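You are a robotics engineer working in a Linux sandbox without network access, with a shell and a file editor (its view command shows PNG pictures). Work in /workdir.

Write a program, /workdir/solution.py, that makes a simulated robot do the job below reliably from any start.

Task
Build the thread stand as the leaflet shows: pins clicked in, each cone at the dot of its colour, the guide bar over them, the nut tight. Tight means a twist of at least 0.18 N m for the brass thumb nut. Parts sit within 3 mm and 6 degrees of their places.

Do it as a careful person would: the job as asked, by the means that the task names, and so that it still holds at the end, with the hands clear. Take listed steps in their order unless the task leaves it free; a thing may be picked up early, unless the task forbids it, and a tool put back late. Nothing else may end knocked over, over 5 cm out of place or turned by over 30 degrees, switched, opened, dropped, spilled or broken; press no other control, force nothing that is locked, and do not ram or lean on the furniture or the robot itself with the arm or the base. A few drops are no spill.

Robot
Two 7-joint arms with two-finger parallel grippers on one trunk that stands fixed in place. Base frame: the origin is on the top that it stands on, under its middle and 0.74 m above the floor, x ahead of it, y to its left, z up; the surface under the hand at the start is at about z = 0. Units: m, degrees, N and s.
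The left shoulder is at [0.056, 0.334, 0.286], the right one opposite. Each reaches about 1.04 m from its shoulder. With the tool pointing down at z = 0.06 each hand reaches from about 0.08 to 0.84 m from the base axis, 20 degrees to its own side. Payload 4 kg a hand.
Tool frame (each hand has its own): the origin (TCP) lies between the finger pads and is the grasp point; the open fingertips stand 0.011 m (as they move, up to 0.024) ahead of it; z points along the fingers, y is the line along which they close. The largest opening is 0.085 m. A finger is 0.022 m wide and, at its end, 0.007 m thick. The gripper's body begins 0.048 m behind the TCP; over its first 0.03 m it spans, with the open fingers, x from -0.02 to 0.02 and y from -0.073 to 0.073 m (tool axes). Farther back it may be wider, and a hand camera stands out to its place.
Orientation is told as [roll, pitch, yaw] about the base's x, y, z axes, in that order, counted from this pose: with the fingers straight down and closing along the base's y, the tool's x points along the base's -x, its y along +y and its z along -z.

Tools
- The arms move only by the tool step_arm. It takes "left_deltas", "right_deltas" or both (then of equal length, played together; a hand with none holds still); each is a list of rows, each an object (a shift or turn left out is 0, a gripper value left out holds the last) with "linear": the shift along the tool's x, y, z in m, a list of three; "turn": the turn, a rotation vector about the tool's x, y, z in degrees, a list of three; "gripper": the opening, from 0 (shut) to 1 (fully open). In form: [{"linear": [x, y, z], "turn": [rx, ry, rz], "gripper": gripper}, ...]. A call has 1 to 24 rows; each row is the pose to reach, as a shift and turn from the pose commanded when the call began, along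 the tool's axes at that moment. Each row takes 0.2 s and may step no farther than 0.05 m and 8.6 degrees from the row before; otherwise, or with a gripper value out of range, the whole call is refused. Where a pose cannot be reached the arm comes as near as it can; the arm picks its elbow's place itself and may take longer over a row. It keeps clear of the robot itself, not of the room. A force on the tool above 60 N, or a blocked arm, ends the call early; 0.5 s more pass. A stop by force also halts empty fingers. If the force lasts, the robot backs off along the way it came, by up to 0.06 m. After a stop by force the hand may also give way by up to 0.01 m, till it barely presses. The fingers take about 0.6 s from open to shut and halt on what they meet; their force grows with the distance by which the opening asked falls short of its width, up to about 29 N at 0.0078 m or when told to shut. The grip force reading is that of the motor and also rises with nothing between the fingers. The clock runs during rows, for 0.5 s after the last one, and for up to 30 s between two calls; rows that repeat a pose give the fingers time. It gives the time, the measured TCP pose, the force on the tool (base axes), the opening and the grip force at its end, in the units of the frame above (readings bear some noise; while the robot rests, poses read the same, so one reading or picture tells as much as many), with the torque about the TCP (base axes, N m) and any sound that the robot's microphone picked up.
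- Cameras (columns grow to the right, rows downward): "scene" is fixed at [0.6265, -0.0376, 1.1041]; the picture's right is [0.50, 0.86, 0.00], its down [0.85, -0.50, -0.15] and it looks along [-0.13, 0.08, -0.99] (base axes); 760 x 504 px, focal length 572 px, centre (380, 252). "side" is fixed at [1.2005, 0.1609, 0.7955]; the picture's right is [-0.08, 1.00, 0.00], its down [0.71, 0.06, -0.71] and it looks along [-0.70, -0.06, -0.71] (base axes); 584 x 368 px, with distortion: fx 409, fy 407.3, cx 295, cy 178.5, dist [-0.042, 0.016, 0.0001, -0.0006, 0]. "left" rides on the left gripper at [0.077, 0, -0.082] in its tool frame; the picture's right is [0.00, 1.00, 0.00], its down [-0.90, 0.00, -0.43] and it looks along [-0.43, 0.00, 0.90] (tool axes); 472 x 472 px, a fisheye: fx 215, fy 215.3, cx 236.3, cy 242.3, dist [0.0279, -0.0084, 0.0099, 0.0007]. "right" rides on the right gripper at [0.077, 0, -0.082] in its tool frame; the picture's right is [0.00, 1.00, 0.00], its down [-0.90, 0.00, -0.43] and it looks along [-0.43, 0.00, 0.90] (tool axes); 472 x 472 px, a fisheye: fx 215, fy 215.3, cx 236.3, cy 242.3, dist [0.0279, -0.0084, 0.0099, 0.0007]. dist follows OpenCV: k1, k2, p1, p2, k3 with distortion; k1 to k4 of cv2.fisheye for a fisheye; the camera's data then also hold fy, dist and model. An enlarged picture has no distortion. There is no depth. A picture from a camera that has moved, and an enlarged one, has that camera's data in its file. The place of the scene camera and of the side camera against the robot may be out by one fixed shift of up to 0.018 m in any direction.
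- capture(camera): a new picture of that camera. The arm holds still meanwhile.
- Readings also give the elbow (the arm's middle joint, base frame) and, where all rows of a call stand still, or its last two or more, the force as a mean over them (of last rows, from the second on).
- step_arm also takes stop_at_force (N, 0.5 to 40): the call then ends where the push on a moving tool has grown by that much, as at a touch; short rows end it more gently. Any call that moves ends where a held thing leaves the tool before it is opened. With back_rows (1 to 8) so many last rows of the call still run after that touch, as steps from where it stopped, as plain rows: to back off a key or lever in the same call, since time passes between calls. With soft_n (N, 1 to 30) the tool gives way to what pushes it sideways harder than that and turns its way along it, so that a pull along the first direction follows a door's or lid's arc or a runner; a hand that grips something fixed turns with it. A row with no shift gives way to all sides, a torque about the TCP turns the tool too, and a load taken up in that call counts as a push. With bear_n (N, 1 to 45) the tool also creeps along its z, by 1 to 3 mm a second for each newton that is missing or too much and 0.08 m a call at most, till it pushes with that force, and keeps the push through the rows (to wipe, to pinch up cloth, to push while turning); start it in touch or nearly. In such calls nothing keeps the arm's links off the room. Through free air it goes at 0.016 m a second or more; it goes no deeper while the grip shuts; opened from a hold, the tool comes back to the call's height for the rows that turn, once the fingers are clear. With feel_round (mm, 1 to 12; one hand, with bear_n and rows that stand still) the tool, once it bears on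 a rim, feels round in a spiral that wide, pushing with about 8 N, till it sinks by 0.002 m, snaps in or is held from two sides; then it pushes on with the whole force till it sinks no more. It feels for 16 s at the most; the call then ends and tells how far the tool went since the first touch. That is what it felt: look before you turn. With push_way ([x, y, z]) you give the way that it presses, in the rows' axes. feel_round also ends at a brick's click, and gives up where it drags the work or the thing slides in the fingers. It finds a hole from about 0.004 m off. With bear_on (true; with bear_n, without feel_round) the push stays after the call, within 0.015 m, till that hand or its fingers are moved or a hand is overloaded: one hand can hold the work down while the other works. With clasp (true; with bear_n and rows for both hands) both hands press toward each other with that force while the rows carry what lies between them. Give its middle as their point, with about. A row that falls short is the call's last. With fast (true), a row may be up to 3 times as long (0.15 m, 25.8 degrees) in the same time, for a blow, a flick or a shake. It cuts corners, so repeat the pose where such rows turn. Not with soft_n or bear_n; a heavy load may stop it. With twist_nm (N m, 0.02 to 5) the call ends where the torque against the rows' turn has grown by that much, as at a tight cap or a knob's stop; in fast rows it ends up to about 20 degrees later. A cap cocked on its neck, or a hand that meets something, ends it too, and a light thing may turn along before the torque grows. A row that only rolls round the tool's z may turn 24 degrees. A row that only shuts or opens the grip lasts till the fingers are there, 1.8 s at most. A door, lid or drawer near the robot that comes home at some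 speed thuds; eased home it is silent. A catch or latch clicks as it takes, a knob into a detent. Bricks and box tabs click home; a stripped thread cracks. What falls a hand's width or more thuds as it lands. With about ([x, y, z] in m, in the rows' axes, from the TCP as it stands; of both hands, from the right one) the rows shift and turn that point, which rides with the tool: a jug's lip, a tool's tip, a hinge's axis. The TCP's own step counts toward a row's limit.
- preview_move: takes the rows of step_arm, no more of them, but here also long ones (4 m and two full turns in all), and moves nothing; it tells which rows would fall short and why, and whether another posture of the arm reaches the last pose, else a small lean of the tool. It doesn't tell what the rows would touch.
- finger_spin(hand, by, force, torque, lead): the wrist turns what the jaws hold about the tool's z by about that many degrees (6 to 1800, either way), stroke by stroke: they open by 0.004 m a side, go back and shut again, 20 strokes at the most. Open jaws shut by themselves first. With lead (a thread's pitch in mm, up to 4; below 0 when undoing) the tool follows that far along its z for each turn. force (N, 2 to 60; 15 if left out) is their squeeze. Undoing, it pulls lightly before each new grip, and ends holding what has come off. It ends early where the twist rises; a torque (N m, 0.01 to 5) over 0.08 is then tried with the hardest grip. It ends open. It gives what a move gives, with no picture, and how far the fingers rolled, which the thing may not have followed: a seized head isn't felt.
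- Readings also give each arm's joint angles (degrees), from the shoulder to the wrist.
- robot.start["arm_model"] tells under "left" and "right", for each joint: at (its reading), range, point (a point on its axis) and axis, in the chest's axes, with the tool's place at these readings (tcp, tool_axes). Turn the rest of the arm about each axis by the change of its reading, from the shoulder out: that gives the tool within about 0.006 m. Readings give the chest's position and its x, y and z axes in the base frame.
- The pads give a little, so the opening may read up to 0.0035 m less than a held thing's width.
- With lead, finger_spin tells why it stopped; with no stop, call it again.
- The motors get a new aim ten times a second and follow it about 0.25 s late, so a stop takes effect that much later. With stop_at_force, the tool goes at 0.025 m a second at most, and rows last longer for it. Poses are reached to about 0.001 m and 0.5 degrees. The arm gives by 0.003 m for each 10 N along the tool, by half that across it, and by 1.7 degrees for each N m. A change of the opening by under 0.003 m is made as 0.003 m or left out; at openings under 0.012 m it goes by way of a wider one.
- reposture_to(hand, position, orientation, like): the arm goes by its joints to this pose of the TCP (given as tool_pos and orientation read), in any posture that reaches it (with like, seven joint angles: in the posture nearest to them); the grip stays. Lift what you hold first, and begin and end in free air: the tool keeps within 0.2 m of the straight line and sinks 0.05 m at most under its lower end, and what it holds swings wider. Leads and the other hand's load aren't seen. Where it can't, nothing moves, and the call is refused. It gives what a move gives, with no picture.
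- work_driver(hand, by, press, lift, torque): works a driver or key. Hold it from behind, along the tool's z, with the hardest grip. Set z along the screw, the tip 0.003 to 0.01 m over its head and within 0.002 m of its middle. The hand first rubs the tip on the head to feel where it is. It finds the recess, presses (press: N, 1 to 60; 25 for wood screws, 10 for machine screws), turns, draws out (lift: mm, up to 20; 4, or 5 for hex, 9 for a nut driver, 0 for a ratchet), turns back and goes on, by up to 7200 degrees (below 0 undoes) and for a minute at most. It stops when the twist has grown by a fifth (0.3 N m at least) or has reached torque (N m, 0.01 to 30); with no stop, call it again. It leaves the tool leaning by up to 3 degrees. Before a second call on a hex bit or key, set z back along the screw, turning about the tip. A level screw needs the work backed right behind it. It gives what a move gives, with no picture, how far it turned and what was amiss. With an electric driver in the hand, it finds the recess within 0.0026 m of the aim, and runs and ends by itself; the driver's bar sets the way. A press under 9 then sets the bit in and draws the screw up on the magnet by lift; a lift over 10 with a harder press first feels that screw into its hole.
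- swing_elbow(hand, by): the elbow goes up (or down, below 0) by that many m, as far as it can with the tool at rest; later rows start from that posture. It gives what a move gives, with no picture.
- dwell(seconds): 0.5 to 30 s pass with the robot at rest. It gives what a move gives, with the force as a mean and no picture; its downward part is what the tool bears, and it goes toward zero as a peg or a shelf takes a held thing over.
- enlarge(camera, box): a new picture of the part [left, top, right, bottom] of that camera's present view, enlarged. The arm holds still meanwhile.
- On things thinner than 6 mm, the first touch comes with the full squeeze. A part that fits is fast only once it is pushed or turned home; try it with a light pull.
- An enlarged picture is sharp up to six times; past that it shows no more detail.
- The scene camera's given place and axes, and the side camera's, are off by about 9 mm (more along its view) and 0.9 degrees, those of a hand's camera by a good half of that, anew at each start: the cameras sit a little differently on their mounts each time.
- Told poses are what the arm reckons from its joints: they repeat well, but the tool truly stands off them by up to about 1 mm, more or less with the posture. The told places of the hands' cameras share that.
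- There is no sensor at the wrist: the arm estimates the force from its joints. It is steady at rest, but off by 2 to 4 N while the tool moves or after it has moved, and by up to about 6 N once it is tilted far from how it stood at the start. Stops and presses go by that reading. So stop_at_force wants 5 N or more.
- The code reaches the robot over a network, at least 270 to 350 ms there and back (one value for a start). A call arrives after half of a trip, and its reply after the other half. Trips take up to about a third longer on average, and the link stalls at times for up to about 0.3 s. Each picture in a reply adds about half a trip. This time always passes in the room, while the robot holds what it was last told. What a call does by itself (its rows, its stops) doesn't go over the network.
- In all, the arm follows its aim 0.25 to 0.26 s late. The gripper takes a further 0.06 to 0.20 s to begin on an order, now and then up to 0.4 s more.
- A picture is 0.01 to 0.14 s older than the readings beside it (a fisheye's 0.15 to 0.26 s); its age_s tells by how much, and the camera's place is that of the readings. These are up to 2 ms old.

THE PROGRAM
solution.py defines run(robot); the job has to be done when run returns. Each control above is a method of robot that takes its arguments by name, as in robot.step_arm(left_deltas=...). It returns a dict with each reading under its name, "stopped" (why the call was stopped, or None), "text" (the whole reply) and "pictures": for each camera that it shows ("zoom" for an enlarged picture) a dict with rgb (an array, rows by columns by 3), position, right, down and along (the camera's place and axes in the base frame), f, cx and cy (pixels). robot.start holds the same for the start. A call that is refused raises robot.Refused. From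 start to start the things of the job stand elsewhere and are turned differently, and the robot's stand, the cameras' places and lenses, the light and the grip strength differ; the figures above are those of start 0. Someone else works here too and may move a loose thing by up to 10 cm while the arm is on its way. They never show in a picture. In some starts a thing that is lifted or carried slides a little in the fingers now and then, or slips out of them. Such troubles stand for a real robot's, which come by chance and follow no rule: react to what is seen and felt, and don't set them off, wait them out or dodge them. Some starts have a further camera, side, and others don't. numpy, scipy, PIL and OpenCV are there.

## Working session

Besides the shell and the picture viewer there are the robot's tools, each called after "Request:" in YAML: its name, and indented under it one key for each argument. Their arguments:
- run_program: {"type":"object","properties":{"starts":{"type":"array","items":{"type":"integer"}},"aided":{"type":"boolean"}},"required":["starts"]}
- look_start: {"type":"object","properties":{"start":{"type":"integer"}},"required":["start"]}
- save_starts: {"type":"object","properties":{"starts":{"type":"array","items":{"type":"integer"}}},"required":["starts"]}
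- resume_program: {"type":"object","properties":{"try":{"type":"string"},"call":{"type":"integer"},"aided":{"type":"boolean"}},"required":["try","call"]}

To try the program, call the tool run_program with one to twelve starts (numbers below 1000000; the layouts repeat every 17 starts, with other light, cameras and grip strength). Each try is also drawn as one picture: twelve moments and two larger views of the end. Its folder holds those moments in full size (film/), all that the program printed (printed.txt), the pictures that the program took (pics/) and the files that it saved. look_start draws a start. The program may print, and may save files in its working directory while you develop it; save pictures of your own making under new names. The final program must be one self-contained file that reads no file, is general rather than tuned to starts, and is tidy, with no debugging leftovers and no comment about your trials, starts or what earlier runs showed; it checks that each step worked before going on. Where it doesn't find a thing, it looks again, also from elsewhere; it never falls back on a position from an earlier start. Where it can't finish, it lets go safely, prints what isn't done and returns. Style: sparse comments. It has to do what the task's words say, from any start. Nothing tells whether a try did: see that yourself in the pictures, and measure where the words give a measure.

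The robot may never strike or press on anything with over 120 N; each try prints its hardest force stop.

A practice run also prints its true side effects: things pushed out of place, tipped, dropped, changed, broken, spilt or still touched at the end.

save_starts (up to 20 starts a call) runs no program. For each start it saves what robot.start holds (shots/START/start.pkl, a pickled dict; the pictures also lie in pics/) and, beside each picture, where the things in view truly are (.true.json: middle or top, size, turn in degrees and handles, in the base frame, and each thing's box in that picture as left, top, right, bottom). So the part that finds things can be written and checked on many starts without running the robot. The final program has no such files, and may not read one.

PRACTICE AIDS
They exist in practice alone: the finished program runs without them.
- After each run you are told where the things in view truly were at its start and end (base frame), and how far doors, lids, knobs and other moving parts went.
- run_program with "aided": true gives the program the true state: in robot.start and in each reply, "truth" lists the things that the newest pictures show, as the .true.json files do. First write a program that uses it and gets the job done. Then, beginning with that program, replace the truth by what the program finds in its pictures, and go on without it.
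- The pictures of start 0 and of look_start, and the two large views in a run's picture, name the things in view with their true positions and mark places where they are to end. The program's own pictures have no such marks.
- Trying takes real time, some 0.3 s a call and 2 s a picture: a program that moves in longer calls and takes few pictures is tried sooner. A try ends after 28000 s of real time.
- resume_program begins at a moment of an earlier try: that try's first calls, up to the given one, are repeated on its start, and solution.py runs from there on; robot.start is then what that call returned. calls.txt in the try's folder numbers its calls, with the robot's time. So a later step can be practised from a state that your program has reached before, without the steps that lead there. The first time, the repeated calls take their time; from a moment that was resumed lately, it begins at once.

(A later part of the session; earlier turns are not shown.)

```bash
cd /workdir && cat dev/mk.sh && dev/mk.sh && wc -l solution.py && awk 'length>120' solution.py | head && grep -n "print(\|pickle\|open(\|imwrite\|np.save\|truth" solution.py; python -c "import ast;ast.parse(open('solution.py').read())"; diff -r tmp/src_050 src
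```

```text
#!/bin/bash
cd /workdir; cat src/[a-z]_*.py > solution.py; for f in "$@"; do cat dev/$f.py >> solution.py; done; python3 -m py_compile solution.py
2036 solution.py
1963:                print(f"Trouble with the {step}: {trouble}.")
2034:        print(f"Not finished: {trouble}.")
2035:        print("Not done:", ", ".join(map(str, job.steps)) or ("setting the mast upright" if job.done else "all steps"))
diff -r tmp/src_050/c_vision.py src/c_vision.py
314c314
<         return r > 0.8 * b and 0.2 < g < 0.85
---
>         return r > 0.8 * b and 0.2 < g < (1.1 if view.tool else 0.85)
diff -r tmp/src_050/e_cell.py src/e_cell.py
210c210,211
<         return any(rival.distance(thing.middle) < 0.008 or (rival.distance(behind) < 2 * MM).any() for rival in rivals)
---
>         near = 3 * MM if part in CAPS and thing.pose.lying else 8 * MM
>         return any(rival.distance(thing.middle) < near or (rival.distance(behind) < 2 * MM).any() for rival in rivals)
diff -r tmp/src_050/f_job.py src/f_job.py
398c398
<         goal = self.line_up(step)
---
>         goal, bite = self.line_up(step), (4 if thing.part is PIN else 2.3) * MM
406,407c406,407
<                 arm.creep(pose.raised(-4.5 * MM), 1.3 * MM, 9)
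<             if depth() > 2.3 * MM:
---
>                 arm.creep(pose.raised(-bite - 2.2 * MM), 1.3 * MM, 9)
>             if depth() > bite:
```

```bash
cd /workdir && mkdir -p tmp/src_053 && cp src/*.py tmp/src_053/ && cp solution.py tmp/solution_053.py && grep -n "#" solution.py | head -80; md5sum solution.py
```

```text
196:# Shapes of the parts, given in mm with z up from the part's foot. An edge is a row of
197:# point, tangent, polarity (+1: darker inside, -1: brighter inside, 0: either) and weight.
329:OVER = Pose([0, 0, NUT.top], rot((1, 0, 0), 180))  # turns the nut over in its place
331:# The flanks of a standing rod mirror the ground, so from afar only its cap tells.
1381:PLAY = {PIN: 3, MAST: 1.4}  # degrees by which it can lean in its seat
7fa5bdd60343d19f6ab58657320670ee  solution.py
```

Request:
run_program:
  starts: [117,118,119,120,121,122,123,124,125,126,127,128]

```text
start 117: the program ran to its end; ended at 839 s after 319 calls; force stops 0; side effects: none; picture: runs/053_start117/film.png
truly, at the start (base frame, m): thread stand base middle [0.384, 0.2, 0.024], turned -72.0 degrees; cone holder middle [0.465, 0.008, 0.025], turned 119.0 degrees; red thread cone middle [0.724, 0.428, 0.053], turned -23.0 degrees; cone holder middle [0.788, 0.328, 0.025], turned -106.0 degrees; yellow thread cone middle [0.439, 0.384, 0.053], turned 171.0 degrees; cone holder middle [0.609, 0.463, 0.025], turned -40.0 degrees; blue thread cone middle [0.581, 0.239, 0.053], turned 21.0 degrees; square mast middle [0.381, -0.069, 0.127], turned 55.0 degrees; thread guide bar middle [0.191, -0.032, 0.019], turned 65.0 degrees; spool pin middle [0.296, -0.188, 0.051], turned 55.0 degrees; spool pin middle [0.323, -0.15, 0.051], turned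 55.0 degrees; spool pin middle [0.351, -0.112, 0.051], turned 55.0 degrees; brass thumb nut middle [0.566, 0.072, 0.008], turned 141.0 degrees; black thread cone middle [0.612, 0.35, 0.053], turned 45.0 degrees; thread stand leaflet middle [0.287, 0.509, 0.133], turned 40.0 degrees; pin block middle [0.34, -0.127, 0.013], turned 55.0 degrees
truly, at the end (base frame, m): thread stand base middle [0.384, 0.2, 0.024], turned -72.0 degrees; cone holder middle [0.342, 0.269, 0.045], turned 47.0 degrees; red thread cone middle [0.342, 0.269, 0.078], turned 85.0 degrees; cone holder middle [0.389, 0.12, 0.045], turned -19.0 degrees; yellow thread cone middle [0.365, 0.194, 0.078], turned 179.0 degrees; cone holder middle [0.365, 0.194, 0.045], turned -53.0 degrees; blue thread cone middle [0.389, 0.12, 0.078], turned -111.0 degrees; square mast middle [0.427, 0.214, 0.143], turned 18.0 degrees; thread guide bar middle [0.398, 0.205, 0.25], turned -73.0 degrees; spool pin middle [0.342, 0.269, 0.052], turned 168.0 degrees; spool pin middle [0.365, 0.194, 0.052], turned -132.0 degrees; spool pin middle [0.389, 0.12, 0.051], turned -171.0 degrees; brass thumb nut middle [0.426, 0.214, 0.262], turned 133.0 degrees; thread stand leaflet middle [0.287, 0.509, 0.133], turned 40.0 degrees

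start 118: the program ran to its end; ended at 870 s after 339 calls; force stops 0; side effects: none; picture: runs/053_start118/film.png
truly, at the start (base frame, m): thread stand base middle [0.519, 0.063, 0.024], turned 132.0 degrees; cone holder middle [0.748, 0.2, 0.025], turned -109.0 degrees; red thread cone middle [0.597, 0.427, 0.053], turned -180.0 degrees; cone holder middle [0.786, 0.361, 0.025], turned -128.0 degrees; yellow thread cone middle [0.554, 0.34, 0.053], turned -49.0 degrees; cone holder middle [0.428, 0.317, 0.025], turned -174.0 degrees; blue thread cone middle [0.612, 0.244, 0.053], turned -138.0 degrees; square mast middle [0.377, -0.101, 0.127], turned 32.0 degrees; thread guide bar middle [0.237, 0.053, 0.019], turned 38.0 degrees; spool pin middle [0.252, -0.178, 0.051], turned 32.0 degrees; spool pin middle [0.292, -0.154, 0.051], turned 32.0 degrees; spool pin middle [0.332, -0.129, 0.051], turned 32.0 degrees; brass thumb nut middle [0.489, -0.063, 0.008], turned 98.0 degrees; pin block middle [0.316, -0.139, 0.013], turned 32.0 degrees; black thread cone middle [0.647, 0.315, 0.053], turned 45.0 degrees; thread stand leaflet middle [0.387, 0.535, 0.133], turned 53.0 degrees
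truly, at the end (base frame, m): thread stand base middle [0.519, 0.063, 0.024], turned 132.0 degrees; cone holder middle [0.534, 0.076, 0.045], turned 24.0 degrees; red thread cone middle [0.586, 0.017, 0.078], turned 132.0 degrees; cone holder middle [0.482, 0.134, 0.045], turned 124.0 degrees; yellow thread cone middle [0.534, 0.076, 0.078], turned 123.0 degrees; cone holder middle [0.586, 0.018, 0.045], turned -85.0 degrees; blue thread cone middle [0.482, 0.135, 0.078], turned -46.0 degrees; square mast middle [0.486, 0.033, 0.143], turned -138.0 degrees; thread guide bar middle [0.509, 0.053, 0.25], turned 131.0 degrees; spool pin middle [0.586, 0.018, 0.051], turned -128.0 degrees; spool pin middle [0.534, 0.076, 0.051], turned -88.0 degrees; spool pin middle [0.482, 0.134, 0.051], turned 153.0 degrees; brass thumb nut middle [0.486, 0.033, 0.262], turned -79.0 degrees; thread stand leaflet middle [0.387, 0.535, 0.133], turned 53.0 degrees

start 119: the program ran to its end; ended at 870 s after 334 calls; force stops 0; side effects: none; picture: runs/053_start119/film.png
truly, at the start (base frame, m): thread stand base middle [0.371, 0.191, 0.024], turned 160.0 degrees; cone holder middle [0.467, -0.033, 0.025], turned -41.0 degrees; red thread cone middle [0.694, 0.425, 0.053], turned 64.0 degrees; cone holder middle [0.687, 0.234, 0.025], turned 174.0 degrees; yellow thread cone middle [0.424, 0.378, 0.053], turned 50.0 degrees; cone holder middle [0.791, 0.291, 0.025], turned 64.0 degrees; blue thread cone middle [0.536, 0.278, 0.053], turned 39.0 degrees; square mast middle [0.363, -0.12, 0.127], turned 40.0 degrees; thread guide bar middle [0.224, -0.007, 0.019], turned 55.0 degrees; spool pin middle [0.25, -0.215, 0.051], turned 40.0 degrees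; spool pin middle [0.286, -0.185, 0.051], turned 40.0 degrees; spool pin middle [0.322, -0.154, 0.051], turned 40.0 degrees; brass thumb nut middle [0.414, -0.073, 0.008], turned -39.0 degrees; pin block middle [0.308, -0.167, 0.013], turned 40.0 degrees; wooden rest middle [0.23, -0.012, 0.007], turned 55.0 degrees; thread stand leaflet middle [0.345, 0.538, 0.133], turned 42.0 degrees
truly, at the end (base frame, m): thread stand base middle [0.371, 0.191, 0.024], turned 160.0 degrees; cone holder middle [0.451, 0.182, 0.045], turned -101.0 degrees; red thread cone middle [0.45, 0.182, 0.078], turned 83.0 degrees; cone holder middle [0.377, 0.209, 0.045], turned 113.0 degrees; yellow thread cone middle [0.377, 0.208, 0.078], turned 70.0 degrees; cone holder middle [0.304, 0.235, 0.045], turned 164.0 degrees; blue thread cone middle [0.304, 0.235, 0.078], turned 179.0 degrees; square mast middle [0.356, 0.148, 0.143], turned -110.0 degrees; thread guide bar middle [0.367, 0.176, 0.25], turned 160.0 degrees; spool pin middle [0.451, 0.182, 0.051], turned 40.0 degrees; spool pin middle [0.378, 0.209, 0.051], turned 100.0 degrees; spool pin middle [0.304, 0.235, 0.052], turned 140.0 degrees; brass thumb nut middle [0.356, 0.148, 0.262], turned -174.0 degrees; thread stand leaflet middle [0.345, 0.538, 0.133], turned 42.0 degrees
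Trouble with the cone holder: the cone holder is not between the fingers.

start 120: the program ran to its end; ended at 1010 s after 423 calls; force stops 0; side effects: none; picture: runs/053_start120/film.png
truly, at the start (base frame, m): thread stand base middle [0.389, 0.134, 0.024], turned 84.0 degrees; cone holder middle [0.463, 0.331, 0.025], turned 140.0 degrees; red thread cone middle [0.74, 0.349, 0.053], turned 170.0 degrees; cone holder middle [0.637, 0.154, 0.025], turned -40.0 degrees; yellow thread cone middle [0.518, 0.406, 0.053], turned 102.0 degrees; cone holder middle [0.766, 0.234, 0.025], turned -13.0 degrees; blue thread cone middle [0.552, 0.233, 0.053], turned 32.0 degrees; square mast middle [0.377, -0.115, 0.127], turned 49.0 degrees; thread guide bar middle [0.228, -0.069, 0.019], turned 63.0 degrees; spool pin middle [0.281, -0.226, 0.051], turned 49.0 degrees; spool pin middle [0.311, -0.191, 0.051], turned 49.0 degrees; spool pin middle [0.342, -0.155, 0.051], turned 49.0 degrees; brass thumb nut middle [0.45, -0.043, 0.008], turned 149.0 degrees; pin block middle [0.33, -0.169, 0.013], turned 49.0 degrees; black thread cone middle [0.647, 0.315, 0.053], turned 45.0 degrees; thread stand leaflet middle [0.391, 0.544, 0.133], turned 49.0 degrees
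truly, at the end (base frame, m): thread stand base middle [0.388, 0.134, 0.024], turned 84.0 degrees; cone holder middle [0.399, 0.055, 0.045], turned 135.0 degrees; red thread cone middle [0.399, 0.055, 0.078], turned -26.0 degrees; cone holder middle [0.415, 0.209, 0.045], turned -15.0 degrees; yellow thread cone middle [0.407, 0.132, 0.078], turned -75.0 degrees; cone holder middle [0.407, 0.132, 0.045], turned -129.0 degrees; blue thread cone middle [0.416, 0.21, 0.078], turned 97.0 degrees; square mast middle [0.343, 0.139, 0.143], turned 173.0 degrees; thread guide bar middle [0.373, 0.135, 0.25], turned 82.0 degrees; spool pin middle [0.399, 0.054, 0.051], turned 54.0 degrees; spool pin middle [0.407, 0.132, 0.051], turned -136.0 degrees; spool pin middle [0.415, 0.21, 0.051], turned 145.0 degrees; brass thumb nut middle [0.343, 0.139, 0.263], turned -34.0 degrees; thread stand leaflet middle [0.391, 0.544, 0.133], turned 49.0 degrees
Trouble with the pin: the pin does not click in.
Trouble with the pin: the pin is not between the fingers.
Trouble with the pin: the pin is not between the fingers.
Trouble with the pin: the pin is not between the fingers.
Trouble with the pin: the pin slipped out of the fingers.

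start 121: the program ran to its end; ended at 848 s after 334 calls; force stops 0; side effects: none; picture: runs/053_start121/film.png
truly, at the start (base frame, m): thread stand base middle [0.325, 0.105, 0.024], turned 54.0 degrees; cone holder middle [0.618, 0.068, 0.025], turned 175.0 degrees; red thread cone middle [0.747, 0.415, 0.053], turned -89.0 degrees; cone holder middle [0.841, 0.362, 0.025], turned 17.0 degrees; yellow thread cone middle [0.499, 0.266, 0.053], turned -73.0 degrees; cone holder middle [0.673, 0.221, 0.025], turned 99.0 degrees; blue thread cone middle [0.54, 0.011, 0.053], turned 141.0 degrees; square mast middle [0.418, -0.099, 0.127], turned 33.0 degrees; thread guide bar middle [0.129, -0.071, 0.019], turned 46.0 degrees; spool pin middle [0.295, -0.179, 0.051], turned 33.0 degrees; spool pin middle [0.334, -0.154, 0.051], turned 33.0 degrees; spool pin middle [0.374, -0.128, 0.051], turned 33.0 degrees; brass thumb nut middle [0.488, -0.041, 0.008], turned 140.0 degrees; black thread cone middle [0.612, 0.279, 0.053], turned 45.0 degrees; thread stand leaflet middle [0.364, 0.5, 0.133], turned 42.0 degrees; pin block middle [0.358, -0.139, 0.013], turned 33.0 degrees
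truly, at the end (base frame, m): thread stand base middle [0.325, 0.105, 0.024], turned 54.0 degrees; cone holder middle [0.34, 0.094, 0.045], turned 107.0 degrees; red thread cone middle [0.294, 0.031, 0.078], turned -15.0 degrees; cone holder middle [0.386, 0.157, 0.045], turned -136.0 degrees; yellow thread cone middle [0.34, 0.095, 0.078], turned 102.0 degrees; cone holder middle [0.295, 0.03, 0.045], turned -86.0 degrees; blue thread cone middle [0.386, 0.157, 0.078], turned -165.0 degrees; square mast middle [0.288, 0.131, 0.143], turned 144.0 degrees; thread guide bar middle [0.312, 0.114, 0.25], turned 54.0 degrees; spool pin middle [0.295, 0.03, 0.052], turned -86.0 degrees; spool pin middle [0.34, 0.094, 0.051], turned -5.0 degrees; spool pin middle [0.386, 0.157, 0.051], turned 75.0 degrees; brass thumb nut middle [0.288, 0.131, 0.262], turned -78.0 degrees; thread stand leaflet middle [0.364, 0.5, 0.133], turned 42.0 degrees

start 122: the program ran to its end; ended at 818 s after 324 calls; force stops 0; side effects: none; picture: runs/053_start122/film.png
truly, at the start (base frame, m): thread stand base middle [0.402, 0.132, 0.024], turned -108.0 degrees; cone holder middle [0.558, 0.017, 0.025], turned 90.0 degrees; red thread cone middle [0.65, 0.493, 0.053], turned -15.0 degrees; cone holder middle [0.491, 0.476, 0.025], turned 52.0 degrees; yellow thread cone middle [0.419, 0.39, 0.053], turned -100.0 degrees; cone holder middle [0.759, 0.406, 0.025], turned 77.0 degrees; blue thread cone middle [0.539, 0.3, 0.053], turned 125.0 degrees; square mast middle [0.319, -0.063, 0.127], turned 61.0 degrees; thread guide bar middle [0.137, -0.038, 0.019], turned 54.0 degrees; spool pin middle [0.248, -0.192, 0.051], turned 61.0 degrees; spool pin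 middle [0.271, -0.151, 0.051], turned 61.0 degrees; spool pin middle [0.294, -0.11, 0.051], turned 61.0 degrees; brass thumb nut middle [0.439, -0.047, 0.008], turned -108.0 degrees; thread stand leaflet middle [0.292, 0.5, 0.133], turned 45.0 degrees; black thread cone middle [0.612, 0.35, 0.053], turned 45.0 degrees; pin block middle [0.284, -0.126, 0.013], turned 61.0 degrees
truly, at the end (base frame, m): thread stand base middle [0.402, 0.132, 0.024], turned -108.0 degrees; cone holder middle [0.407, 0.212, 0.045], turned 100.0 degrees; red thread cone middle [0.408, 0.212, 0.078], turned 100.0 degrees; cone holder middle [0.384, 0.138, 0.045], turned 124.0 degrees; yellow thread cone middle [0.383, 0.137, 0.078], turned -173.0 degrees; cone holder middle [0.36, 0.063, 0.045], turned -131.0 degrees; blue thread cone middle [0.359, 0.064, 0.078], turned -26.0 degrees; square mast middle [0.445, 0.118, 0.143], turned 72.0 degrees; thread guide bar middle [0.417, 0.128, 0.25], turned -109.0 degrees; spool pin middle [0.407, 0.212, 0.051], turned 132.0 degrees; spool pin middle [0.384, 0.138, 0.051], turned 45.0 degrees; spool pin middle [0.36, 0.064, 0.051], turned 153.0 degrees; brass thumb nut middle [0.445, 0.118, 0.262], turned -115.0 degrees; thread stand leaflet middle [0.293, 0.5, 0.133], turned 46.0 degrees

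start 123: the program ran to its end; ended at 892 s after 346 calls; force stops 0; side effects: none; picture: runs/053_start123/film.png
truly, at the start (base frame, m): thread stand base middle [0.342, 0.156, 0.024], turned 164.0 degrees; cone holder middle [0.683, 0.293, 0.025], turned 162.0 degrees; red thread cone middle [0.757, 0.418, 0.053], turned 63.0 degrees; cone holder middle [0.729, 0.215, 0.025], turned 37.0 degrees; yellow thread cone middle [0.496, 0.428, 0.053], turned -68.0 degrees; cone holder middle [0.609, 0.459, 0.025], turned 171.0 degrees; blue thread cone middle [0.578, 0.183, 0.053], turned -15.0 degrees; square mast middle [0.379, -0.077, 0.127], turned 48.0 degrees; thread guide bar middle [0.195, -0.04, 0.019], turned 32.0 degrees; spool pin middle [0.28, -0.186, 0.051], turned 48.0 degrees; spool pin middle [0.312, -0.151, 0.051], turned 48.0 degrees; spool pin middle [0.343, -0.116, 0.051], turned 48.0 degrees; brass thumb nut middle [0.556, 0.076, 0.008], turned 129.0 degrees; pin block middle [0.33, -0.13, 0.013], turned 48.0 degrees; thread stand leaflet middle [0.423, 0.589, 0.133], turned 49.0 degrees; black thread cone middle [0.612, 0.35, 0.053], turned 45.0 degrees
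truly, at the end (base frame, m): thread stand base middle [0.342, 0.156, 0.024], turned 164.0 degrees; cone holder middle [0.423, 0.152, 0.045], turned -8.0 degrees; red thread cone middle [0.423, 0.152, 0.078], turned -53.0 degrees; cone holder middle [0.347, 0.174, 0.045], turned 120.0 degrees; yellow thread cone middle [0.348, 0.173, 0.078], turned 56.0 degrees; cone holder middle [0.273, 0.195, 0.045], turned 17.0 degrees; blue thread cone middle [0.272, 0.194, 0.078], turned 129.0 degrees; square mast middle [0.33, 0.111, 0.143], turned -108.0 degrees; thread guide bar middle [0.338, 0.14, 0.25], turned 162.0 degrees; spool pin middle [0.422, 0.152, 0.051], turned 104.0 degrees; spool pin middle [0.347, 0.174, 0.051], turned -55.0 degrees; spool pin middle [0.273, 0.195, 0.052], turned 144.0 degrees; brass thumb nut middle [0.33, 0.112, 0.262], turned -21.0 degrees; thread stand leaflet middle [0.423, 0.589, 0.133], turned 49.0 degrees

start 124: the program ran to its end; ended at 860 s after 342 calls; force stops 0; side effects: none; picture: runs/053_start124/film.png
truly, at the start (base frame, m): thread stand base middle [0.352, 0.125, 0.024], turned 179.0 degrees; cone holder middle [0.641, 0.151, 0.025], turned -83.0 degrees; red thread cone middle [0.687, 0.362, 0.053], turned 43.0 degrees; cone holder middle [0.84, 0.355, 0.025], turned -76.0 degrees; yellow thread cone middle [0.503, 0.402, 0.053], turned -136.0 degrees; cone holder middle [0.582, 0.039, 0.025], turned -109.0 degrees; blue thread cone middle [0.495, 0.269, 0.053], turned 24.0 degrees; square mast middle [0.438, -0.101, 0.127], turned 41.0 degrees; thread guide bar middle [0.107, -0.056, 0.019], turned 47.0 degrees; spool pin middle [0.327, -0.197, 0.051], turned 41.0 degrees;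 spool pin middle [0.363, -0.166, 0.051], turned 41.0 degrees; spool pin middle [0.398, -0.135, 0.051], turned 41.0 degrees; brass thumb nut middle [0.469, -0.038, 0.008], turned -81.0 degrees; black thread cone middle [0.612, 0.279, 0.053], turned 45.0 degrees; thread stand leaflet middle [0.308, 0.478, 0.133], turned 45.0 degrees; pin block middle [0.384, -0.148, 0.013], turned 41.0 degrees
truly, at the end (base frame, m): thread stand base middle [0.352, 0.125, 0.024], turned 179.0 degrees; cone holder middle [0.353, 0.144, 0.045], turned -174.0 degrees; red thread cone middle [0.43, 0.143, 0.078], turned 3.0 degrees; cone holder middle [0.275, 0.144, 0.045], turned 44.0 degrees; yellow thread cone middle [0.354, 0.144, 0.078], turned 24.0 degrees; cone holder middle [0.43, 0.143, 0.045], turned -90.0 degrees; blue thread cone middle [0.277, 0.144, 0.078], turned -177.0 degrees; square mast middle [0.352, 0.079, 0.143], turned -92.0 degrees; thread guide bar middle [0.353, 0.109, 0.25], turned 178.0 degrees; spool pin middle [0.431, 0.143, 0.051], turned 50.0 degrees; spool pin middle [0.353, 0.144, 0.051], turned 60.0 degrees; spool pin middle [0.275, 0.144, 0.051], turned 141.0 degrees; brass thumb nut middle [0.352, 0.079, 0.263], turned -177.0 degrees; thread stand leaflet middle [0.312, 0.477, 0.133], turned 46.0 degrees

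start 125: the program ran to its end; ended at 918 s after 345 calls; force stops 0; side effects: none; picture: runs/053_start125/film.png
truly, at the start (base frame, m): thread stand base middle [0.485, 0.149, 0.024], turned 129.0 degrees; cone holder middle [0.671, 0.247, 0.025], turned -25.0 degrees; red thread cone middle [0.777, 0.444, 0.053], turned 160.0 degrees; cone holder middle [0.618, 0.493, 0.025], turned 4.0 degrees; yellow thread cone middle [0.487, 0.403, 0.053], turned 73.0 degrees; cone holder middle [0.83, 0.332, 0.025], turned 12.0 degrees; blue thread cone middle [0.563, 0.267, 0.053], turned 61.0 degrees; square mast middle [0.356, -0.091, 0.127], turned 37.0 degrees; thread guide bar middle [0.259, 0.071, 0.019], turned 65.0 degrees; spool pin middle [0.239, -0.18, 0.051], turned 37.0 degrees; spool pin middle [0.276, -0.151, 0.051], turned 37.0 degrees; spool pin middle [0.314, -0.123, 0.051], turned 37.0 degrees; brass thumb nut middle [0.442, -0.01, 0.008], turned -6.0 degrees; black thread cone middle [0.612, 0.35, 0.053], turned 45.0 degrees; thread stand leaflet middle [0.356, 0.523, 0.133], turned 47.0 degrees; pin block middle [0.299, -0.134, 0.013], turned 37.0 degrees
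truly, at the end (base frame, m): thread stand base middle [0.485, 0.149, 0.024], turned 129.0 degrees; cone holder middle [0.549, 0.1, 0.045], turned -158.0 degrees; red thread cone middle [0.548, 0.101, 0.078], turned -111.0 degrees; cone holder middle [0.499, 0.161, 0.045], turned -28.0 degrees; yellow thread cone middle [0.499, 0.162, 0.078], turned -58.0 degrees; cone holder middle [0.451, 0.221, 0.045], turned -120.0 degrees; blue thread cone middle [0.451, 0.221, 0.078], turned 169.0 degrees; square mast middle [0.449, 0.12, 0.143], turned -141.0 degrees; thread guide bar middle [0.472, 0.139, 0.25], turned 128.0 degrees; spool pin middle [0.548, 0.1, 0.051], turned -151.0 degrees; spool pin middle [0.5, 0.161, 0.051], turned -91.0 degrees; spool pin middle [0.451, 0.221, 0.051], turned 29.0 degrees; brass thumb nut middle [0.449, 0.12, 0.262], turned -154.0 degrees; thread stand leaflet middle [0.356, 0.523, 0.133], turned 47.0 degrees

start 126: the program ran to its end; ended at 949 s after 378 calls; force stops 0; side effects: none; picture: runs/053_start126/film.png
truly, at the start (base frame, m): thread stand base middle [0.343, 0.129, 0.024], turned 142.0 degrees; cone holder middle [0.574, 0.17, 0.025], turned 13.0 degrees; red thread cone middle [0.571, 0.475, 0.053], turned 113.0 degrees; cone holder middle [0.701, 0.476, 0.025], turned 37.0 degrees; yellow thread cone middle [0.523, 0.374, 0.053], turned 121.0 degrees; cone holder middle [0.798, 0.333, 0.025], turned -32.0 degrees; blue thread cone middle [0.453, 0.239, 0.053], turned 72.0 degrees; square mast middle [0.334, -0.076, 0.127], turned 43.0 degrees; thread guide bar middle [0.195, -0.011, 0.019], turned 30.0 degrees; spool pin middle [0.226, -0.175, 0.051], turned 43.0 degrees; spool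 pin middle [0.26, -0.143, 0.051], turned 43.0 degrees; spool pin middle [0.295, -0.111, 0.051], turned 43.0 degrees; brass thumb nut middle [0.487, 0.041, 0.008], turned 46.0 degrees; black thread cone middle [0.612, 0.35, 0.053], turned 45.0 degrees; thread stand leaflet middle [0.304, 0.55, 0.133], turned 43.0 degrees; pin block middle [0.281, -0.124, 0.013], turned 43.0 degrees
truly, at the end (base frame, m): thread stand base middle [0.343, 0.129, 0.024], turned 142.0 degrees; cone holder middle [0.415, 0.096, 0.045], turned -100.0 degrees; red thread cone middle [0.415, 0.095, 0.078], turned 75.0 degrees; cone holder middle [0.293, 0.192, 0.045], turned -1.0 degrees; yellow thread cone middle [0.355, 0.144, 0.078], turned 163.0 degrees; cone holder middle [0.355, 0.144, 0.045], turned 30.0 degrees; blue thread cone middle [0.294, 0.192, 0.078], turned 113.0 degrees; square mast middle [0.314, 0.093, 0.143], turned -128.0 degrees; thread guide bar middle [0.333, 0.117, 0.25], turned 141.0 degrees; spool pin middle [0.416, 0.095, 0.051], turned 22.0 degrees; spool pin middle [0.354, 0.144, 0.051], turned -58.0 degrees; spool pin middle [0.293, 0.192, 0.052], turned -179.0 degrees; brass thumb nut middle [0.315, 0.094, 0.262], turned -111.0 degrees; thread stand leaflet middle [0.304, 0.55, 0.133], turned 43.0 degrees
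Trouble with the pin: the pin does not click in.

start 127: the program ran to its end; ended at 836 s after 318 calls; force stops 0; side effects: none; picture: runs/053_start127/film.png
truly, at the start (base frame, m): thread stand base middle [0.363, 0.103, 0.024], turned -45.0 degrees; cone holder middle [0.692, 0.162, 0.025], turned 7.0 degrees; red thread cone middle [0.72, 0.298, 0.053], turned 18.0 degrees; cone holder middle [0.39, 0.272, 0.025], turned 31.0 degrees; yellow thread cone middle [0.481, 0.219, 0.053], turned -100.0 degrees; cone holder middle [0.565, 0.375, 0.025], turned 65.0 degrees; blue thread cone middle [0.583, 0.147, 0.053], turned -139.0 degrees; square mast middle [0.372, -0.085, 0.127], turned 53.0 degrees; thread guide bar middle [0.148, -0.013, 0.019], turned 37.0 degrees; spool pin middle [0.284, -0.203, 0.051], turned 53.0 degrees; spool pin middle [0.312, -0.165, 0.051], turned 53.0 degrees; spool pin middle [0.34, -0.128, 0.051], turned 53.0 degrees; brass thumb nut middle [0.517, -0.015, 0.008], turned 26.0 degrees; pin block middle [0.329, -0.143, 0.013], turned 53.0 degrees; black thread cone middle [0.612, 0.279, 0.053], turned 45.0 degrees; thread stand leaflet middle [0.368, 0.511, 0.133], turned 41.0 degrees
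truly, at the end (base frame, m): thread stand base middle [0.363, 0.103, 0.024], turned -45.0 degrees; cone holder middle [0.35, 0.089, 0.045], turned -178.0 degrees; red thread cone middle [0.296, 0.144, 0.078], turned 132.0 degrees; cone holder middle [0.295, 0.145, 0.045], turned 5.0 degrees; yellow thread cone middle [0.35, 0.089, 0.078], turned -25.0 degrees; cone holder middle [0.404, 0.034, 0.045], turned -80.0 degrees; blue thread cone middle [0.404, 0.034, 0.078], turned 95.0 degrees; square mast middle [0.396, 0.135, 0.143], turned 43.0 degrees; thread guide bar middle [0.373, 0.114, 0.25], turned -47.0 degrees; spool pin middle [0.295, 0.145, 0.051], turned 75.0 degrees; spool pin middle [0.35, 0.09, 0.051], turned -106.0 degrees; spool pin middle [0.404, 0.034, 0.051], turned -25.0 degrees; brass thumb nut middle [0.395, 0.134, 0.263], turned 24.0 degrees; thread stand leaflet middle [0.368, 0.511, 0.133], turned 41.0 degrees

start 128: the program ran to its end; ended at 818 s after 320 calls; force stops 0; side effects: none; picture: runs/053_start128/film.png
truly, at the start (base frame, m): thread stand base middle [0.398, 0.223, 0.024], turned -63.0 degrees; cone holder middle [0.545, 0.07, 0.025], turned -19.0 degrees; red thread cone middle [0.758, 0.435, 0.053], turned 50.0 degrees; cone holder middle [0.595, 0.156, 0.025], turned -8.0 degrees; yellow thread cone middle [0.585, 0.444, 0.053], turned 149.0 degrees; cone holder middle [0.781, 0.308, 0.025], turned -15.0 degrees; blue thread cone middle [0.555, 0.285, 0.053], turned -38.0 degrees; square mast middle [0.339, -0.048, 0.127], turned 37.0 degrees; thread guide bar middle [0.194, 0.079, 0.019], turned 53.0 degrees; spool pin middle [0.222, -0.136, 0.051], turned 37.0 degrees; spool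 pin middle [0.259, -0.108, 0.051], turned 37.0 degrees; spool pin middle [0.297, -0.08, 0.051], turned 37.0 degrees; brass thumb nut middle [0.51, -0.001, 0.008], turned -35.0 degrees; black thread cone middle [0.612, 0.35, 0.053], turned 45.0 degrees; pin block middle [0.282, -0.091, 0.013], turned 37.0 degrees; thread stand leaflet middle [0.36, 0.58, 0.133], turned 39.0 degrees
truly, at the end (base frame, m): thread stand base middle [0.398, 0.223, 0.024], turned -63.0 degrees; cone holder middle [0.345, 0.284, 0.045], turned -22.0 degrees; red thread cone middle [0.345, 0.284, 0.078], turned -93.0 degrees; cone holder middle [0.381, 0.214, 0.045], turned 149.0 degrees; yellow thread cone middle [0.381, 0.214, 0.078], turned -174.0 degrees; cone holder middle [0.416, 0.145, 0.045], turned 54.0 degrees; blue thread cone middle [0.416, 0.146, 0.078], turned 179.0 degrees; square mast middle [0.438, 0.244, 0.143], turned 27.0 degrees; thread guide bar middle [0.412, 0.231, 0.25], turned -64.0 degrees; spool pin middle [0.346, 0.284, 0.052], turned 37.0 degrees; spool pin middle [0.381, 0.215, 0.051], turned 77.0 degrees; spool pin middle [0.416, 0.145, 0.051], turned -84.0 degrees; brass thumb nut middle [0.438, 0.244, 0.262], turned -33.0 degrees; thread stand leaflet middle [0.36, 0.58, 0.133], turned 39.0 degrees
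```

```bash
cd /workdir && for s in 120 126; do echo == $s; cat runs/053_start$s/printed.txt; done; sed -n 1,175p runs/053_start120/calls.txt | cut -c1-200
```

```text
== 120
Trouble with the pin: the pin does not click in.
Trouble with the pin: the pin is not between the fingers.
Trouble with the pin: the pin is not between the fingers.
Trouble with the pin: the pin is not between the fingers.
Trouble with the pin: the pin slipped out of the fingers.
== 126
Trouble with the pin: the pin does not click in.
1 2.8 s step_arm
2 11.8 s reposture_to
3 19.9 s reposture_to
4 20.3 s enlarge
5 41.8 s enlarge
6 58.6 s enlarge
7 64.0 s step_arm
8 65.7 s swing_elbow
9 66.8 s step_arm
10 67.3 s enlarge
11 72.4 s step_arm
12 72.7 s enlarge
13 75.5 s step_arm
14 75.9 s enlarge
15 81.6 s step_arm
16 83.0 s swing_elbow
17 84.1 s step_arm
18 84.4 s enlarge
19 89.9 s step_arm
20 92.3 s swing_elbow
21 93.2 s step_arm
22 93.6 s enlarge
23 96.3 s step_arm
24 96.6 s enlarge
25 100.3 s step_arm
26 100.6 s enlarge
27 104.0 s step_arm
28 104.3 s enlarge
29 110.4 s step_arm
30 111.8 s swing_elbow
31 112.8 s step_arm
32 113.1 s enlarge
33 114.0 s enlarge
34 115.4 s step_arm
35 119.0 s step_arm
36 119.3 s enlarge
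37 121.1 s step_arm
38 122.6 s step_arm
39 128.7 s step_arm
40 130.6 s step_arm
41 131.0 s enlarge
42 132.8 s enlarge
43 134.1 s step_arm
44 135.9 s step_arm
45 137.1 s step_arm
46 139.3 s step_arm
47 140.8 s step_arm
48 141.1 s enlarge
49 143.2 s step_arm
50 148.2 s step_arm
51 149.2 s step_arm
52 151.1 s step_arm
53 152.7 s step_arm
54 153.7 s step_arm
55 154.0 s enlarge
56 156.3 s step_arm
57 160.5 s step_arm
58 162.4 s step_arm
59 167.4 s step_arm
60 172.5 s step_arm
61 177.5 s step_arm
62 178.8 s step_arm
63 180.0 s step_arm
64 181.7 s step_arm
65 182.8 s step_arm
66 183.2 s enlarge
67 184.7 s step_arm
68 186.3 s step_arm
69 190.6 s step_arm
70 190.9 s enlarge
71 194.4 s step_arm
72 194.7 s enlarge
73 196.3 s step_arm
74 199.7 s step_arm
75 200.1 s enlarge
76 201.5 s step_arm
77 203.1 s step_arm
78 206.9 s step_arm
79 207.2 s enlarge
80 208.9 s step_arm
81 212.5 s step_arm
82 212.9 s enlarge
83 214.3 s step_arm
84 216.2 s step_arm
85 219.9 s step_arm
86 220.2 s enlarge
87 221.7 s step_arm
88 225.3 s step_arm
89 225.6 s enlarge
90 227.0 s step_arm
91 228.9 s step_arm
92 232.6 s step_arm
93 232.9 s enlarge
94 234.8 s step_arm
95 238.4 s step_arm
96 238.7 s enlarge
97 240.5 s step_arm
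98 241.9 s step_arm
99 244.1 s step_arm
100 244.4 s enlarge
101 246.2 s enlarge
102 248.7 s step_arm
103 250.5 s swing_elbow
104 251.5 s step_arm
105 251.8 s enlarge
106 253.7 s enlarge
107 254.9 s step_arm
108 256.7 s step_arm
109 258.0 s step_arm
110 260.5 s step_arm
111 261.9 s step_arm
112 262.2 s enlarge
113 264.2 s step_arm
114 265.2 s step_arm
115 267.2 s step_arm
116 268.8 s step_arm
117 269.9 s step_arm
118 270.2 s enlarge
119 277.2 s step_arm
120 280.2 s step_arm
121 282.2 s swing_elbow
122 283.2 s step_arm
123 283.5 s enlarge
124 284.4 s enlarge
125 285.7 s step_arm
126 289.1 s step_arm
127 289.5 s enlarge
128 291.3 s step_arm
129 292.7 s step_arm
130 299.0 s step_arm
131 303.0 s step_arm
132 304.4 s swing_elbow
133 305.4 s step_arm
134 305.7 s enlarge
135 307.6 s enlarge
136 308.8 s step_arm
137 310.6 s step_arm
138 311.8 s step_arm
139 314.2 s step_arm
140 315.8 s step_arm
141 316.1 s enlarge
142 318.2 s step_arm
143 319.2 s step_arm
144 321.1 s step_arm
145 322.7 s step_arm
146 323.8 s step_arm
147 324.1 s enlarge
148 331.1 s step_arm
149 335.1 s step_arm
150 335.4 s enlarge
151 336.1 s enlarge
152 337.4 s step_arm
153 340.9 s step_arm
154 341.2 s enlarge
155 343.0 s step_arm
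156 344.5 s step_arm
157 350.9 s step_arm
158 354.1 s step_arm
159 355.7 s step_arm
160 357.5 s step_arm
161 361.2 s step_arm
162 361.6 s enlarge
163 367.7 s step_arm
164 369.2 s swing_elbow
165 370.2 s step_arm
166 370.5 s enlarge
167 372.1 s step_arm
168 375.4 s step_arm
169 377.2 s step_arm
170 379.0 s step_arm
171 379.3 s enlarge
172 382.7 s step_arm
173 384.5 s step_arm
174 386.3 s step_arm
175 388.1 s step_arm
```

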